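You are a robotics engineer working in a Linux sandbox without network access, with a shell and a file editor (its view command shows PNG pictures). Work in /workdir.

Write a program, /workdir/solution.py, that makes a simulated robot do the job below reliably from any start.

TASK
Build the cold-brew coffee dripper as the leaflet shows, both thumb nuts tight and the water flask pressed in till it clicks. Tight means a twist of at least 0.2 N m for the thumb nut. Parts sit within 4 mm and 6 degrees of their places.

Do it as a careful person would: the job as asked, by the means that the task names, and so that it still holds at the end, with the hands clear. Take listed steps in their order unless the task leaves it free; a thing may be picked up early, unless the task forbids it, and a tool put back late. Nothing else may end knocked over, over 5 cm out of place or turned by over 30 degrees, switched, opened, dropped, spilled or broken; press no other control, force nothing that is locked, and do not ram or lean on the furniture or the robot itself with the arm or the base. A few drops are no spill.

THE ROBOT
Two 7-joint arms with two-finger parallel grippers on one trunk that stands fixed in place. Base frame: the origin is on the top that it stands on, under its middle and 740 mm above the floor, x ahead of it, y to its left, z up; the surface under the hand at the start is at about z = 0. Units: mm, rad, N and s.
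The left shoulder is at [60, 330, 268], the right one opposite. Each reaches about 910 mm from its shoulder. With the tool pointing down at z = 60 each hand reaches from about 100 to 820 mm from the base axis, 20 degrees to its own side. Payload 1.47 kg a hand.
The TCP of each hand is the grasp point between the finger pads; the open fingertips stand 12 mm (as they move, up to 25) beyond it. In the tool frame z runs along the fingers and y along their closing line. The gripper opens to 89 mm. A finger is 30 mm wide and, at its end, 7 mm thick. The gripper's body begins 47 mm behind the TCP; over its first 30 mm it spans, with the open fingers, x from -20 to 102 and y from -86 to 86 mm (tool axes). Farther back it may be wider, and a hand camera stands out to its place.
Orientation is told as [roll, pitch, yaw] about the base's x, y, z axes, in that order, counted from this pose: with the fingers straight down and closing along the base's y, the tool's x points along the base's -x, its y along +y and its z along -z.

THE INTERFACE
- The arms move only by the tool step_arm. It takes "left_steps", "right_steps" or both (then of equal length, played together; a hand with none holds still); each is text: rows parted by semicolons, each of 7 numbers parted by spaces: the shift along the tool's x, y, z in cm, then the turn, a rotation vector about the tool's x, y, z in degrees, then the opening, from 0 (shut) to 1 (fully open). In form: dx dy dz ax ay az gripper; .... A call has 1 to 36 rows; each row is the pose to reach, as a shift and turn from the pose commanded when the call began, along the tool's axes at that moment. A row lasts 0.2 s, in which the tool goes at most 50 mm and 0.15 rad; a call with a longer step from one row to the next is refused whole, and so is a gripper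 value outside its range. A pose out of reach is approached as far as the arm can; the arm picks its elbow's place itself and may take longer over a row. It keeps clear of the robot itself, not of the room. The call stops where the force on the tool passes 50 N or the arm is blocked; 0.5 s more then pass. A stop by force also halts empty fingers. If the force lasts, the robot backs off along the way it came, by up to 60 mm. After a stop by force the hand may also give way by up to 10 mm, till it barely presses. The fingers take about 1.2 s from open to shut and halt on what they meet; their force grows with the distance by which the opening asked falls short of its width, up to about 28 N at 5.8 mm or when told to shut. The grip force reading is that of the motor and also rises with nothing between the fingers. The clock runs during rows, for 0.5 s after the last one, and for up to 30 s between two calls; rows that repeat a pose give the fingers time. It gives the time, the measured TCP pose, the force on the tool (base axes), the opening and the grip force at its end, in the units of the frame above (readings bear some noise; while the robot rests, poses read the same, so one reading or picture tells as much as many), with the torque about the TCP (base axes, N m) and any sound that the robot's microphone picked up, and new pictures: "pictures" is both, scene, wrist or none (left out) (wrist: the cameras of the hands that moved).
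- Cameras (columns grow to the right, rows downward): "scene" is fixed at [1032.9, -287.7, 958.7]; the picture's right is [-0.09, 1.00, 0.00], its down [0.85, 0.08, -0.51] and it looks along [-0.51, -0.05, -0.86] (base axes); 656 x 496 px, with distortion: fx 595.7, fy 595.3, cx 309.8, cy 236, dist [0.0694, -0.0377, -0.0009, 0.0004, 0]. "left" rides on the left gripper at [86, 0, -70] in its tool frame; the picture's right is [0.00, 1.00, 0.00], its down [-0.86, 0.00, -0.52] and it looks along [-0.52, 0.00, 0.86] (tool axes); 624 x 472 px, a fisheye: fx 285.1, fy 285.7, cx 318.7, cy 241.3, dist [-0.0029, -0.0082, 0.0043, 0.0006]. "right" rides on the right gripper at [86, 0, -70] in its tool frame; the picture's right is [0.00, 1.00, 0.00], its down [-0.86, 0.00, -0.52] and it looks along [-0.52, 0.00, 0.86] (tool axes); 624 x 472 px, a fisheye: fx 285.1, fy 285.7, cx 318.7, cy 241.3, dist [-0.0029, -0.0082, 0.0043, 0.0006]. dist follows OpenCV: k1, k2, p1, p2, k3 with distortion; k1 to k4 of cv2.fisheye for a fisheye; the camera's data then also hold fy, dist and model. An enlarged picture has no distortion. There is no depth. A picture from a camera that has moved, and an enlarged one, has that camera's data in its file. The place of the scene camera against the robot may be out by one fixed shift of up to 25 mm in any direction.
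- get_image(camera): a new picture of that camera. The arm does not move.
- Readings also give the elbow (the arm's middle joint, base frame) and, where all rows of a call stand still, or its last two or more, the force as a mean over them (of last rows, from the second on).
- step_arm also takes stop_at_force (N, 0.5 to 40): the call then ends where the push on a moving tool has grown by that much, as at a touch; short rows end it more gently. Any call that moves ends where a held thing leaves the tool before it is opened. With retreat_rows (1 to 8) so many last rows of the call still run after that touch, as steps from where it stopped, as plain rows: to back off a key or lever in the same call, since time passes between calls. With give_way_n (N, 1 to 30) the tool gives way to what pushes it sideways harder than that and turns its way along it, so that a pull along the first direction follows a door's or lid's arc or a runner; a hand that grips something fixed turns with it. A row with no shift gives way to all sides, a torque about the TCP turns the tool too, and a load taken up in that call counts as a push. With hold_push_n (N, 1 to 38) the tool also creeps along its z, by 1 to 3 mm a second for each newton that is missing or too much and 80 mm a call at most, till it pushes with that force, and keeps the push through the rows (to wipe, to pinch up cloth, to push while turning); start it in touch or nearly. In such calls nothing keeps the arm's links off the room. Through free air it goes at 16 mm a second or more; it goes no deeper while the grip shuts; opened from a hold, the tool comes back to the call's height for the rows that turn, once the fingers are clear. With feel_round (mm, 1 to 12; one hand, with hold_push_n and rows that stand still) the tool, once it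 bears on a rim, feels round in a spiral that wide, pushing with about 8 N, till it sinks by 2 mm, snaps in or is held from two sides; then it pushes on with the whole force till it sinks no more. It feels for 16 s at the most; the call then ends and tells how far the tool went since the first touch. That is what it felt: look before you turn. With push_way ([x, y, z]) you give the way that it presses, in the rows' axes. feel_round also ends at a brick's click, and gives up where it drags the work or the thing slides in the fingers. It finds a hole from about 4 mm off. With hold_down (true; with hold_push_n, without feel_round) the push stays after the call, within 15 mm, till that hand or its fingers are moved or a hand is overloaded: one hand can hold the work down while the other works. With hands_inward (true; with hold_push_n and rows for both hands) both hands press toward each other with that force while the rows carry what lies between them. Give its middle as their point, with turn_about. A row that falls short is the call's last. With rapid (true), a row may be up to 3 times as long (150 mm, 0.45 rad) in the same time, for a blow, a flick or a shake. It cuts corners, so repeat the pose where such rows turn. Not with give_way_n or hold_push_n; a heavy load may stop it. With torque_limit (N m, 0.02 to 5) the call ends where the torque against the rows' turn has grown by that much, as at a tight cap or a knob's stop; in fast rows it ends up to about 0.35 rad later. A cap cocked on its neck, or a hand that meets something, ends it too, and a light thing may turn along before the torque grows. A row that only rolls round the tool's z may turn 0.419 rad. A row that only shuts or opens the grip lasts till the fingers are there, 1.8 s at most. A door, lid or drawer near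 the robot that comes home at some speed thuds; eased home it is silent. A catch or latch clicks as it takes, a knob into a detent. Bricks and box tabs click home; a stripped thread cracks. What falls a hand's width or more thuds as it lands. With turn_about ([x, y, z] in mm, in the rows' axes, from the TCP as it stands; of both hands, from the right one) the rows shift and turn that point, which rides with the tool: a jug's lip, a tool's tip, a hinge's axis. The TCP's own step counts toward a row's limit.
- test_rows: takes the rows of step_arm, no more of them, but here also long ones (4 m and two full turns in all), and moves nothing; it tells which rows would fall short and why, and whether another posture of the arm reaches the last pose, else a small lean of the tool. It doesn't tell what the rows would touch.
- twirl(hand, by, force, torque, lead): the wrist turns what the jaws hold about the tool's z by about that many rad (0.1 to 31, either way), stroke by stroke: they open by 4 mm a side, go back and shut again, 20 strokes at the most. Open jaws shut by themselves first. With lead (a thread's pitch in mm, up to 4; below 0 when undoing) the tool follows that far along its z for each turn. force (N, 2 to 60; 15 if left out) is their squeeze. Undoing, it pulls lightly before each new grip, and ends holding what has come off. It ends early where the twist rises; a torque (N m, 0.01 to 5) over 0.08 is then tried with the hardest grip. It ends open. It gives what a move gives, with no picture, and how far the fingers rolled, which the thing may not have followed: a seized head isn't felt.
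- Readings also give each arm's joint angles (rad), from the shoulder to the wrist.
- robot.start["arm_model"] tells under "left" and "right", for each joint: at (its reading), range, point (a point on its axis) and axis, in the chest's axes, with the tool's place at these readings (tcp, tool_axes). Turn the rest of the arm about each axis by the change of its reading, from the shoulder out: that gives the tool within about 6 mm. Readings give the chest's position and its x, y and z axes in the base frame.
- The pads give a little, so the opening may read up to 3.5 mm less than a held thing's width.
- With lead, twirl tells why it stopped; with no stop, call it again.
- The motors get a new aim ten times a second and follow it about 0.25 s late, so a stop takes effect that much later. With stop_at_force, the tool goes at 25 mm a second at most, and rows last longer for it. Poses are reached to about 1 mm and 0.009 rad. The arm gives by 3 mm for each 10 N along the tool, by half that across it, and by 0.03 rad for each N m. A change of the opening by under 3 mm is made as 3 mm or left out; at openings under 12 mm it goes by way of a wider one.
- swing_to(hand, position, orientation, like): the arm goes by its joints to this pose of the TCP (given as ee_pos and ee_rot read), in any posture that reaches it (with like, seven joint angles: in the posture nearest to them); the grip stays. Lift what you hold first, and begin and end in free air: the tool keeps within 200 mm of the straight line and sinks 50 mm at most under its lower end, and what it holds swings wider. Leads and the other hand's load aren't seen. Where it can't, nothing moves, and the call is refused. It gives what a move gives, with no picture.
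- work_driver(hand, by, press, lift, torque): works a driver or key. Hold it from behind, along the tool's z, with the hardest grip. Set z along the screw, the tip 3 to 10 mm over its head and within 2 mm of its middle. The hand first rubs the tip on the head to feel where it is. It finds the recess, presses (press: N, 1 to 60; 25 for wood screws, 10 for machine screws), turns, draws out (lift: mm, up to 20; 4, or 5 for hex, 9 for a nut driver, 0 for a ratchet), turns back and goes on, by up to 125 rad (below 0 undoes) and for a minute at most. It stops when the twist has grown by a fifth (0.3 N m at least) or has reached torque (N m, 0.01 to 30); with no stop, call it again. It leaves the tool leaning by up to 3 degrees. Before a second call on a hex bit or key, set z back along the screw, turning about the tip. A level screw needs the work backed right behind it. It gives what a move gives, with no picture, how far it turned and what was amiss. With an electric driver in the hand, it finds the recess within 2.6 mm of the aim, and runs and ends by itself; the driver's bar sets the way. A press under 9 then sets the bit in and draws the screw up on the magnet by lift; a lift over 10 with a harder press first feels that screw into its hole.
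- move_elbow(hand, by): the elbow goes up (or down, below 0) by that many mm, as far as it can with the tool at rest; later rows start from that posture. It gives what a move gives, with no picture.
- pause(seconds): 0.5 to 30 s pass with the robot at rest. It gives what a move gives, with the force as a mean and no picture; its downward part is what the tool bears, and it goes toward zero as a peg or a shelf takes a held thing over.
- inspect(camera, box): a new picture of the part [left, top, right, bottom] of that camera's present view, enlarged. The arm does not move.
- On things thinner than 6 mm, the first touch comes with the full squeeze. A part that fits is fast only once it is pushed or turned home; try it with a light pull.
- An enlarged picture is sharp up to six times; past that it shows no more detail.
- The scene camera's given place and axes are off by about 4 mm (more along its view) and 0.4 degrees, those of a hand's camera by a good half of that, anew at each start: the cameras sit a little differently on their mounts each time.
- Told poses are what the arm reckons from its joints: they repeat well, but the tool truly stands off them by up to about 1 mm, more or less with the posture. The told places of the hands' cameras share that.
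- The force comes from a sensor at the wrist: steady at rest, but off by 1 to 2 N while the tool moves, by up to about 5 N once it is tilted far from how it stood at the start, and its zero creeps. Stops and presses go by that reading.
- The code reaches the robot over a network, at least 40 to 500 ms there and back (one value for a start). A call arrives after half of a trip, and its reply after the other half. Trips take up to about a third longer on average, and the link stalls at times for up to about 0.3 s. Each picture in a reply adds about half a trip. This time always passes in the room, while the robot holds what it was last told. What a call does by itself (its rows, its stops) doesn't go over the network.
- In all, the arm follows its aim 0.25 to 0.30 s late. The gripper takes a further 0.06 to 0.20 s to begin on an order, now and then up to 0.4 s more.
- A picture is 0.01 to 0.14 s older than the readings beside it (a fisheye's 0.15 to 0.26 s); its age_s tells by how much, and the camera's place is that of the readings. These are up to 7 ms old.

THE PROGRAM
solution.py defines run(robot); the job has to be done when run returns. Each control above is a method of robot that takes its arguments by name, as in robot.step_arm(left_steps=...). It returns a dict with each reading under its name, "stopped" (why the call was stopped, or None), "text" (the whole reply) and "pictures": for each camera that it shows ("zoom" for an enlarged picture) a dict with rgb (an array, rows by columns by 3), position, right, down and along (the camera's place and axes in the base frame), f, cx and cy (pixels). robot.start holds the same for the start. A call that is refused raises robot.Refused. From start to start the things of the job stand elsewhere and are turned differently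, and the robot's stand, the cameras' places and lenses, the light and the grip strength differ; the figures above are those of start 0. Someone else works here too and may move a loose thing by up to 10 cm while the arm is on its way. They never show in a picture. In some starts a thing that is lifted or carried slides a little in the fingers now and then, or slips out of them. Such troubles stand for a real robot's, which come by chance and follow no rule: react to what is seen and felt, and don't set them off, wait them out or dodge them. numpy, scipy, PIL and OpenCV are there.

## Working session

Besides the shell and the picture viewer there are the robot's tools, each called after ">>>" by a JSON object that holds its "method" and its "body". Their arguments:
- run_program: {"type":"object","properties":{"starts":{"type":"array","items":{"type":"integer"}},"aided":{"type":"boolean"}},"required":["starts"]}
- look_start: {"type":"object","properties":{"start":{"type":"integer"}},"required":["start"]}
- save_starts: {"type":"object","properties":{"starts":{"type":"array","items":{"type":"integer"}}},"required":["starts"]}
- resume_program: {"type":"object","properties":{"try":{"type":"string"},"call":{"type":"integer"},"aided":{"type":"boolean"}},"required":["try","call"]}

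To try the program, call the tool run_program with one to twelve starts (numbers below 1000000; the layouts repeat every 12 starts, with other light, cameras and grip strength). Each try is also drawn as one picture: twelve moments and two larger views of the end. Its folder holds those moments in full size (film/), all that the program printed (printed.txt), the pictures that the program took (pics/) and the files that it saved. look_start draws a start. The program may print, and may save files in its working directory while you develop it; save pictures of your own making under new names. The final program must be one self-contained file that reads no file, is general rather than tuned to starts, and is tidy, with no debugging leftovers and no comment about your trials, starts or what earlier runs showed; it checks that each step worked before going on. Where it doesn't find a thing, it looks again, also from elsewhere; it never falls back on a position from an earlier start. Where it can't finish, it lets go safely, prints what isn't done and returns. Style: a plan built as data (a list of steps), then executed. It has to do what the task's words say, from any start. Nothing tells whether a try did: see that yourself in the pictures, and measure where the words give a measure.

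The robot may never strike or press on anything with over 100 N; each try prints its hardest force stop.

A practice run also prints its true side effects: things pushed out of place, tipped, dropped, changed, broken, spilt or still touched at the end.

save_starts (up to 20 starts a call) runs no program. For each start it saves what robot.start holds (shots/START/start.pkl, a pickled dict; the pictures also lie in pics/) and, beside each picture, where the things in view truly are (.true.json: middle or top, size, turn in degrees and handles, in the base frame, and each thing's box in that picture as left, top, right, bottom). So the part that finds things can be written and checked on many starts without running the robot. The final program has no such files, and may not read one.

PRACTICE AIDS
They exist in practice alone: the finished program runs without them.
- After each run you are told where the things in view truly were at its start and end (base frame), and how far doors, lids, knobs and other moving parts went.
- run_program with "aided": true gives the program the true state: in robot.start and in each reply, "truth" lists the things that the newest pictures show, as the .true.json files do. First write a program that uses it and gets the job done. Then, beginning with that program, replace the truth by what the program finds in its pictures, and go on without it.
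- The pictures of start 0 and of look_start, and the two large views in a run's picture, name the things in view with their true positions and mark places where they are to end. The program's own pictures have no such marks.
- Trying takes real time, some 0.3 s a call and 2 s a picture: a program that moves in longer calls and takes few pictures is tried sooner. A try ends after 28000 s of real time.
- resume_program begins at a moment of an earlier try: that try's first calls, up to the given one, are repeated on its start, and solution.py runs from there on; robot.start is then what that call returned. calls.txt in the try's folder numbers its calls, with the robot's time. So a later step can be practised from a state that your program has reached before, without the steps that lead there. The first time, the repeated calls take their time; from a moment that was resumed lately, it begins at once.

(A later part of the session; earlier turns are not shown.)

```bash
cd /workdir && ls -la . src dev runs shots | head -120 && wc -l src/*.py dev/*.py
```

```text
.:
total 48
drwxr-xr-x  8 agent agent 4096 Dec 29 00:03 .
drwxr-xr-x 22 root  root  4096 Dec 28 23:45 ..
drwxr-xr-x  2 agent agent 4096 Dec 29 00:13 dev
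drwxr-xr-x  2 agent agent 4096 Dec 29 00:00 pics
drwxr-xr-x  9 agent agent 4096 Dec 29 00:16 runs
drwxr-xr-x 26 agent agent 4096 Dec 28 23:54 shots
-rw-r--r--  1 agent agent 6350 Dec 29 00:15 solution.py
drwxr-xr-x  2 agent agent 4096 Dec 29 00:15 src
drwxr-xr-x  3 agent agent 4096 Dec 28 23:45 start0
-rw-r--r--  1 agent agent  385 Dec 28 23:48 tt.py

dev:
total 72
drwxr-xr-x 2 agent agent 4096 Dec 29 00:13 .
drwxr-xr-x 8 agent agent 4096 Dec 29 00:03 ..
-rw-r--r-- 1 agent agent 1951 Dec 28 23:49 base.py
-rw-r--r-- 1 agent agent  278 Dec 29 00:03 cal0r.pkl
-rw-r--r-- 1 agent agent 1464 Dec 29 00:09 cal7.pkl
-rw-r--r-- 1 agent agent  892 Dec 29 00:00 grid.py
-rw-r--r-- 1 agent agent 3490 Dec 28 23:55 kin.py
-rw-r--r-- 1 agent agent  972 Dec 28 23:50 leaf.py
-rw-r--r-- 1 agent agent 5441 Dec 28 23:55 lib0.py
-rw-r--r-- 1 agent agent  641 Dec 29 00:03 m1.py
-rw-r--r-- 1 agent agent 1070 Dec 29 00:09 m2.py
-rw-r--r-- 1 agent agent 3002 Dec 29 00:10 m3.py
-rw-r--r-- 1 agent agent 2108 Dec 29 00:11 m4.py
-rw-r--r-- 1 agent agent  819 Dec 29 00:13 m5.py
-rw-r--r-- 1 agent agent 3382 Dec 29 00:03 meas.py
-rw-r--r-- 1 agent agent  718 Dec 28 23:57 mont.py
-rw-r--r-- 1 agent agent 1297 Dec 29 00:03 v.py

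runs:
total 36
drwxr-xr-x 9 agent agent 4096 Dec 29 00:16 .
drwxr-xr-x 8 agent agent 4096 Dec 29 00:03 ..
drwxr-xr-x 3 agent agent 4096 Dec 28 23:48 002_start1
drwxr-xr-x 4 agent agent 4096 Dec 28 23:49 003_start0
drwxr-xr-x 4 agent agent 4096 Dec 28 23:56 005_start0
drwxr-xr-x 4 agent agent 4096 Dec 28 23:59 006_start0
drwxr-xr-x 4 agent agent 4096 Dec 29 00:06 007_start10
drwxr-xr-x 4 agent agent 4096 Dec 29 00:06 007_start9
drwxr-xr-x 4 agent agent 4096 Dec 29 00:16 008_start0

shots:
total 104
drwxr-xr-x 26 agent agent 4096 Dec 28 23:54 .
drwxr-xr-x  8 agent agent 4096 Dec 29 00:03 ..
drwxr-xr-x  3 agent agent 4096 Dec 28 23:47 0
drwxr-xr-x  3 agent agent 4096 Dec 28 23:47 1
drwxr-xr-x  3 agent agent 4096 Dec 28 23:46 10
drwxr-xr-x  3 agent agent 4096 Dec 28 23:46 11
drwxr-xr-x  3 agent agent 4096 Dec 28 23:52 12
drwxr-xr-x  3 agent agent 4096 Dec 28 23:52 13
drwxr-xr-x  3 agent agent 4096 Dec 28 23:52 14
drwxr-xr-x  3 agent agent 4096 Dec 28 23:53 15
drwxr-xr-x  3 agent agent 4096 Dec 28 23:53 16
drwxr-xr-x  3 agent agent 4096 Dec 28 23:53 17
drwxr-xr-x  3 agent agent 4096 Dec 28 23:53 18
drwxr-xr-x  3 agent agent 4096 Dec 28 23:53 19
drwxr-xr-x  3 agent agent 4096 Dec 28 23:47 2
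drwxr-xr-x  3 agent agent 4096 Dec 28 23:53 20
drwxr-xr-x  3 agent agent 4096 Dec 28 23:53 21
drwxr-xr-x  3 agent agent 4096 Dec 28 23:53 22
drwxr-xr-x  3 agent agent 4096 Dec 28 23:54 23
drwxr-xr-x  3 agent agent 4096 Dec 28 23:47 3
drwxr-xr-x  3 agent agent 4096 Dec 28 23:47 4
drwxr-xr-x  3 agent agent 4096 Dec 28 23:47 5
drwxr-xr-x  3 agent agent 4096 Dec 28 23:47 6
drwxr-xr-x  3 agent agent 4096 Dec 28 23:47 7
drwxr-xr-x  3 agent agent 4096 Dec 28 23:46 8
drwxr-xr-x  3 agent agent 4096 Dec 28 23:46 9

src:
total 48
drwxr-xr-x 2 agent agent  4096 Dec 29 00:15 .
drwxr-xr-x 8 agent agent  4096 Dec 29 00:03 ..
-rw-r--r-- 1 agent agent   250 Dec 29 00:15 00_head.py
-rw-r--r-- 1 agent agent 11860 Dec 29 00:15 10_geometry.py
-rw-r--r-- 1 agent agent  4160 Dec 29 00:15 20_parts.py
-rw-r--r-- 1 agent agent  4756 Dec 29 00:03 30_vision.py
-rw-r--r-- 1 agent agent  7448 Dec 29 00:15 40_arm.py
   12 src/00_head.py
  284 src/10_geometry.py
   89 src/20_parts.py
   97 src/30_vision.py
  157 src/40_arm.py
   37 dev/base.py
   14 dev/grid.py
   59 dev/kin.py
   18 dev/leaf.py
   96 dev/lib0.py
   10 dev/m1.py
   16 dev/m2.py
   44 dev/m3.py
   22 dev/m4.py
   12 dev/m5.py
   51 dev/meas.py
   12 dev/mont.py
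   20 dev/v.py
 1050 total
```

```bash
cd /workdir && cat src/00_head.py src/10_geometry.py src/20_parts.py
```

```text
"""Builds the cold-brew coffee dripper of the leaflet."""

import functools
import heapq
import itertools
from dataclasses import dataclass, field

import cv2
import numpy as np
from scipy import ndimage
from scipy.spatial.transform import Rotation

# ---------------------------------------------------------------- geometry

X, Y, Z = np.eye(3)


def unit(v):
    v = np.asarray(v, float)
    return v / (np.linalg.norm(v, axis=-1, keepdims=True) + 1e-12)


def spin(axis, angle):
    """Rotation matrices about a coordinate axis (0, 1, 2), for any shape of angles in rad."""
    angle = np.asarray(angle, float)
    i, j = (axis + 1) % 3, (axis + 2) % 3
    m = np.zeros(angle.shape + (3, 3))
    m[..., axis, axis] = 1
    m[..., i, i] = m[..., j, j] = np.cos(angle)
    m[..., j, i] = np.sin(angle)
    m[..., i, j] = -np.sin(angle)
    return m


def turn(vector):
    return Rotation.from_rotvec(vector).as_matrix()


def turn_vector(matrix):
    return Rotation.from_matrix(matrix).as_rotvec()


def turn_onto(a, b):
    """The smallest rotation that takes direction a to direction b."""
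    axis = np.cross(a, b)
    if np.linalg.norm(axis) < 1e-9:
        axis = np.cross(a, X if abs(a[0]) < 0.9 else Y)
    return turn(unit(axis) * angle_between(a, b))


def angle_between(a, b):
    return np.arccos(np.clip(np.sum(unit(a) * unit(b), -1), -1, 1))


def wrap(angle):
    return (angle + np.pi) % (2 * np.pi) - np.pi


def heading(angle, rise=0.0):
    return np.array([np.cos(angle) * np.cos(rise), np.sin(angle) * np.cos(rise), np.sin(rise)])


def frame(position=(0, 0, 0), axes=None):
    pose = np.eye(4)
    pose[:3, 3] = position
    if axes is not None:
        pose[:3, :3] = axes
    return pose


def inverse(pose):
    return frame(-pose[:3, 3] @ pose[:3, :3], pose[:3, :3].T)


def shifted(pose, by):
    return frame(pose[:3, 3] + by, pose[:3, :3])


def to_world(pose, points):
    return np.asarray(points, float) @ pose[:3, :3].T + pose[:3, 3]


def to_local(pose, points):
    return (np.asarray(points, float) - pose[:3, 3]) @ pose[:3, :3]


def blend(a, b, share):
    rotation = turn(share * turn_vector(b[:3, :3] @ a[:3, :3].T))
    return frame(a[:3, 3] + share * (b[:3, 3] - a[:3, 3]), rotation @ a[:3, :3])


def apart(a, b):
    """Distance (mm) and angle (rad) between two poses."""
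    return np.linalg.norm(a[:3, 3] - b[:3, 3]), np.linalg.norm(turn_vector(a[:3, :3].T @ b[:3, :3]))


# ---------------------------------------------------------------- solids


class Region:
    """Signed distance to a plane region that is given as an outline followed by its holes."""

    def __init__(self, loops):
        self.low = loops[0].min(0) - 6
        extent = loops[0].max(0) + 6 - self.low
        self.cell = max(0.1, np.sqrt(extent.prod()) / 600)
        mask = np.zeros(np.ceil(extent / self.cell).astype(int)[::-1] + 1, np.uint8)
        for k, loop in enumerate(loops):
            corners = np.round((loop - self.low) / self.cell * 16).astype(np.int32)
            cv2.fillPoly(mask, [corners], int(k == 0), shift=4)
        outside = cv2.distanceTransform(1 - mask, cv2.DIST_L2, cv2.DIST_MASK_PRECISE)
        inside = cv2.distanceTransform(mask, cv2.DIST_L2, cv2.DIST_MASK_PRECISE)
        self.field = (outside - np.maximum(inside - 1, 0)) * self.cell

    def __call__(self, u, v):
        u, v = (u - self.low[0]) / self.cell, (v - self.low[1]) / self.cell
        cu, cv = np.clip(u, 0, self.field.shape[1] - 1), np.clip(v, 0, self.field.shape[0] - 1)
        near = self.field[(cv + 0.5).astype(int), (cu + 0.5).astype(int)]
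        beyond = np.hypot(u - cu, v - cv) * self.cell
        return np.where(beyond > 0, np.hypot(near - 6, beyond + 6), near)


def spaced(low, high, spacing):
    return np.linspace(low, high, int(np.ceil(np.max(np.abs(high - low)) / spacing)) + 1)


def along_lines(starts, ends, spacing):
    """Evenly spaced points, with their tangents, on straight segments."""
    lengths = np.linalg.norm(ends - starts, axis=1)
    marks = np.concatenate([[0], np.cumsum(lengths)])
    at = np.arange(spacing / 2, marks[-1], spacing)
    index = np.searchsorted(marks, at, side="right") - 1
    tangents = unit(ends - starts)[index]
    return starts[index] + tangents * (at - marks[index])[:, None], tangents


class Slab:
    """A plane region drawn out along z."""

    def __init__(self, loops, bottom, top):
        self.loops, self.bottom, self.top = [np.array(loop, float) for loop in loops], bottom, top
        self.region = Region(self.loops)
        self.box = np.array([[*self.loops[0].min(0), bottom], [*self.loops[0].max(0), top]])

    def distance(self, p):
        flat = self.region(p[..., 0], p[..., 1])
        rise = np.maximum(self.bottom - p[..., 2], p[..., 2] - self.top)
        return np.minimum(np.maximum(flat, rise), 0) + np.hypot(np.maximum(flat, 0), np.maximum(rise, 0))

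    def edges(self, eye, spacing):
        starts, ends = [], []
        for loop in self.loops:
            low, high = (np.insert(loop, 2, z, axis=1) for z in (self.bottom, self.top))
            side = np.roll(low, -1, 0) - low
            sharp = angle_between(side, np.roll(side, 1, 0)) > 0.7
            starts += [low, high, low[sharp]]
            ends += [np.roll(low, -1, 0), np.roll(high, -1, 0), high[sharp]]
        return along_lines(np.vstack(starts), np.vstack(ends), spacing)

    def skin(self, spacing):
        flat = np.vstack([along_lines(loop, np.roll(loop, -1, 0), spacing)[0] for loop in self.loops])
        return np.vstack([np.insert(flat, 2, z, axis=1) for z in spaced(self.bottom, self.top, spacing)])


class Lathe:
    """A profile of (radius, z) corners turned about z."""

    def __init__(self, profile, centre=(0, 0), plain=()):
        self.profile, self.centre = np.array(profile, float), np.array([*centre, 0.0])
        self.rims = np.array([p for k, p in enumerate(self.profile) if p[0] > 0 and k not in plain])
        mirrored = self.profile.copy()
        mirrored[mirrored[:, 0] == 0, 0] = -30
        self.region = Region([mirrored])
        radius, z = self.profile[:, 0].max(), self.profile[:, 1]
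        self.box = self.centre + [[-radius, -radius, z.min()], [radius, radius, z.max()]]

    def distance(self, p):
        return self.region(np.hypot(p[..., 0] - self.centre[0], p[..., 1] - self.centre[1]), p[..., 2])

    def edges(self, eye, spacing):
        points, tangents = [], []
        for radius, z in self.rims:
            a = np.linspace(0, 2 * np.pi, max(8, int(2 * np.pi * radius / spacing)), endpoint=False)
            points.append(np.stack([radius * np.cos(a), radius * np.sin(a), np.full_like(a, z)], 1))
            tangents.append(np.stack([-np.sin(a), np.cos(a), 0 * a], 1))
        eye = eye - self.centre
        for (r0, z0), (r1, z1) in zip(self.profile, self.profile[1:]):
            if z1 - z0 < 0.6 * spacing:
                continue
            cosine = (r0 + (eye[2] - z0) * (r1 - r0) / (z1 - z0)) / (np.hypot(eye[0], eye[1]) + 1e-9)
            if abs(cosine) < 1:
                rays = np.array([heading(np.arctan2(eye[1], eye[0]) + s * np.arccos(cosine)) for s in (1, -1)])
                outline = along_lines(rays * r0 + Z * z0, rays * r1 + Z * z1, spacing)
                points.append(outline[0])
                tangents.append(outline[1])
        return np.vstack(points) + self.centre, np.vstack(tangents)

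    def skin(self, spacing):
        rows = np.vstack([self.rims, along_lines(self.profile[:-1], self.profile[1:], spacing)[0]])
        points = [r * heading(a) + z * Z for r, z in rows for a in spaced(0, 2 * np.pi, spacing / max(r, 1))[1:]]
        return np.array(points) + self.centre


class Taper:
    """A block between two level rectangles, each given as (z, least x, most x, least y, most y)."""

    def __init__(self, one, other):
        self.low, self.high = np.array(sorted([one, other]), float)
        both = np.array([self.low, self.high])
        self.box = np.array([both[:, [1, 3, 0]].min(0), both[:, [2, 4, 0]].max(0)])
        self.slant = 1 / np.hypot(1, (self.high - self.low)[1:] / (self.high - self.low)[0])

    def distance(self, p):
        share = np.clip((p[..., 2] - self.low[0]) / (self.high[0] - self.low[0]), 0, 1)[..., None]
        sides = (p[..., [0, 0, 1, 1]] - self.low[1:] - share * (self.high - self.low)[1:]) * self.slant
        gaps = np.stack([np.maximum(-sides[..., 0], sides[..., 1]), np.maximum(-sides[..., 2], sides[..., 3]),
                         np.maximum(self.low[0] - p[..., 2], p[..., 2] - self.high[0])])
        return np.minimum(gaps.max(0), 0) + np.linalg.norm(np.maximum(gaps, 0), axis=0)

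    def edges(self, eye, spacing):
        low, high = (np.array([[r[1], r[3], r[0]], [r[2], r[3], r[0]], [r[2], r[4], r[0]], [r[1], r[4], r[0]]])
                     for r in (self.low, self.high))
        return along_lines(np.vstack([low, high, low]),
                           np.vstack([np.roll(low, 1, 0), np.roll(high, 1, 0), high]), spacing)

    def skin(self, spacing):
        levels, points = spaced(self.low, self.high, spacing), []
        for k, (z, x0, x1, y0, y1) in enumerate(levels):
            points += [(x, y, z) for x in spaced(x0, x1, spacing) for y in spaced(y0, y1, spacing)
                       if k in (0, len(levels) - 1) or x in (x0, x1) or y in (y0, y1)]
        return np.array(points)


class Shape:
    """A union of solids."""

    def __init__(self, *solids):
        self.solids = solids
        self.box = np.array([np.min([s.box[0] for s in solids], 0), np.max([s.box[1] for s in solids], 0)])
        self.middle = self.box.mean(0)
        self.corners = np.array(list(itertools.product(*self.box.T)))
        self.reach = np.linalg.norm(self.box[1] - self.middle)

    def distance(self, points):
        return np.min([s.distance(points) for s in self.solids], 0)

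    @functools.cache
    def skin(self, spacing):
        return np.vstack([s.skin(spacing) for s in self.solids])

    def edges(self, eye, spacing):
        """Creases and outlines seen from eye, as points and tangents."""
        points, tangents = (np.vstack(a) for a in zip(*[s.edges(eye, spacing) for s in self.solids]))
        seen = ~self.hides(points, eye)
        return points[seen], tangents[seen]

    def hides(self, points, eye, margin=-0.3):
        """Which of the points this shape covers from eye."""
        rays = unit(eye - points)
        with np.errstate(divide="ignore", invalid="ignore"):
            cuts = (self.box[:, None] + np.array([-1, 1])[:, None, None] * max(margin, 0) - points) / rays
        at = np.maximum(np.nanmax(cuts.min(0), 1), 0.5)
        end = np.minimum(np.nanmin(cuts.max(0), 1), np.linalg.norm(eye - points, axis=1))
        covered = np.zeros(len(points), bool)
        live = np.flatnonzero(at < end)
        for step in range(60):
            if not len(live):
                break
            gap = self.distance(points[live] + rays[live] * at[live, None]) - margin
            covered[live[gap < 0]] = True
            at[live] += np.maximum(gap, 0.6 + 0.12 * step)
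            live = live[(gap >= 0) & (at[live] < end[live])]
        return covered


def circle(radius, x=0.0, start=0.0, end=360.0, y=0.0):
    a = np.radians(np.linspace(start, end, max(4, int(abs(end - start) / 5)), endpoint=end - start < 360))
    return np.stack([x + radius * np.cos(a), y + radius * np.sin(a)], 1)


def rectangle(length, width, x=0.0, y=0.0, corner=0.0):
    signs = [(1, 1), (-1, 1), (-1, -1), (1, -1)]
    middles = [(x + s * (length / 2 - corner), y + t * (width / 2 - corner)) for s, t in signs]
    if not corner:
        return np.array(middles)
    return np.vstack([circle(corner, mx, 90 * k, 90 * k + 90, my) for k, (mx, my) in enumerate(middles)])


def shelf_outline(length, width, corner, boss):
    bar = rectangle(length, width, corner=corner)
    meet = np.degrees(np.arcsin(width / 2 / boss))
    quarter = len(bar) // 4
    return np.vstack([bar[:quarter], circle(boss, 0, meet, 180 - meet), bar[quarter:3 * quarter],
                      circle(boss, 0, 180 + meet, 360 - meet), bar[3 * quarter:]])


# ---------------------------------------------------------------- the kit (mm; z is up in the finished dripper)


@dataclass(eq=False)
class Kind:
    name: str
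    shape: Shape
    colour: str = ""
    folds: int = 0          # equal turns about z; 0 for a round part
    grip: tuple = ()        # lowest z, highest z and width of the stretch that the pads take


def turned(profile, plain=()):
    return Shape(Lathe(profile, plain=plain))


def block(length, width, x, y, bottom, top):
    return Slab([rectangle(length, width, x, y)], bottom, top)


def ring(inner, outer, bottom, top, centre=(0, 0)):
    return Lathe([(inner, bottom), (outer, bottom), (outer, top), (inner, top)], centre)


SPAN = 75.1
BOARD_TOP = 11.0
SOCKETS = [rectangle(16.8, 16.8, x) for x in (SPAN, -SPAN)]

PLINTH = Kind("plinth", Shape(Slab([rectangle(210, 110, corner=12.5), *SOCKETS], 2, 34), ring(30.15, 34, 34, 38.1)),
              "walnut", 2)
POST = Kind("post", Shape(block(16, 16, 0, 0, 0, 124), block(12, 12, 0, 0, 124, 222),
                          Lathe([(0, 222), (3.7, 222), (3.7, 245), (2.7, 246), (0, 246)], plain=(1, 2))),
            "beech", 4, (62, 122, 16))
WIDE_SHELF = Kind("wide shelf", Shape(Slab([shelf_outline(190, 34, 8.5, 37), circle(23.3),
                                            rectangle(13, 13, SPAN), rectangle(13, 13, -SPAN)], 0.3, 10)),
                  "walnut", 2, (0, 10, 74))
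NARROW_SHELF = Kind("narrow shelf", Shape(Slab([shelf_outline(190, 34, 8.5, 27), circle(13.4),
                                                circle(4.5, SPAN), circle(4.5, -SPAN)], 0.3, 10)),
                    "walnut", 2, (0, 10, 54))
CARAFE = Kind("carafe", turned([(0, 0), (27, 0), (29, 2), (29, 51), (22, 69), (24, 77), (24, 79), (22, 79),
                                (20, 69), (27, 51), (27, 4), (0, 4)], plain=(1, 3, 4, 5, 7, 8, 9, 10)),
              "green", 0, (3, 51, 58))
GLASS = Kind("grounds glass", turned([(0, 0), (21.3, 0), (22.5, 1.4), (22.5, 22), (27.5, 22), (27.5, 70), (25, 70),
                                      (25, 45.1), (0, 45.1)], plain=(1,)),
             "coffee", 0, (22, 70, 55))
SIEVE = Kind("sieve", turned([(0, 0), (23, 0), (23, 2.8), (3, 2.8), (3, 24), (8, 24), (8, 39), (7, 40), (0, 40)]),
             "steel", 0, (24, 39, 16))
NUT = Kind("thumb nut", turned([(4.25, 0), (9, 0), (9, 4), (13.6, 4), (13.6, 16), (4.25, 16)]),
           "brass", 0, (4, 16, 27))
VALVE = Kind("valve", turned([(0, 0), (1.4, 0), (3, 9), (12.7, 9), (12.7, 28), (20.75, 28), (20.75, 46), (16.3, 46),
                              (15.4, 45), (15.4, 32), (0, 32)], plain=(2, 9)),
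             "brass", 0, (28, 46, 41.5))
FLASK = Kind("flask", turned([(0, 0), (14.2, 0), (15, 0.8), (15, 16.7), (29, 27.8), (29, 85), (26.5, 85), (26.5, 30),
                              (0, 30)], plain=(1, 7)),
             "blue", 0, (28, 85, 58))
LID = Kind("lid", turned([(0, 0), (25.8, 0), (25.8, 7), (29, 7), (29, 12), (28, 13), (7.9, 13), (10, 28), (8, 30),
                          (0, 30)], plain=(1, 2, 5)),
           "walnut", 0, (15, 29, 20))

TALL_HOLDER, LOW_HOLDER = (300, -110), (300, -25)
BOARD = Kind("parts board", Shape(block(740, 340, 0, 0, 0, BOARD_TOP)), "grey", 1)
FIXTURES = Kind("rails and holders",
                Shape(block(10, 115, -100, -92.5, BOARD_TOP, 19), block(10, 115, 60, -92.5, BOARD_TOP, 21),
                      block(180, 10, -255, 95, BOARD_TOP, 19), block(180, 10, -255, -15, BOARD_TOP, 19),
                      ring(13.4, 19, BOARD_TOP, 39, TALL_HOLDER), ring(15.8, 22, BOARD_TOP, 23, LOW_HOLDER)),
                "", 1)
LEAFLET = Kind("leaflet", Shape(Taper((0, -210, 210, -99, -93), (267, -210, 210, 37, 43)),
                                Taper((0, -210, 210, -97, 97), (6, -210, 210, -97, 97))), "paper", 1)


@dataclass(eq=False)
class Body:
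    kind: Kind
    pose: np.ndarray
    fitted: bool = False    # true once it is part of the dripper

    @property
    def shape(self):
        return self.kind.shape

    @property
    def middle(self):
        return to_world(self.pose, self.shape.middle)

    @property
    def tilt(self):
        return angle_between(self.pose[:3, 2], Z)
```

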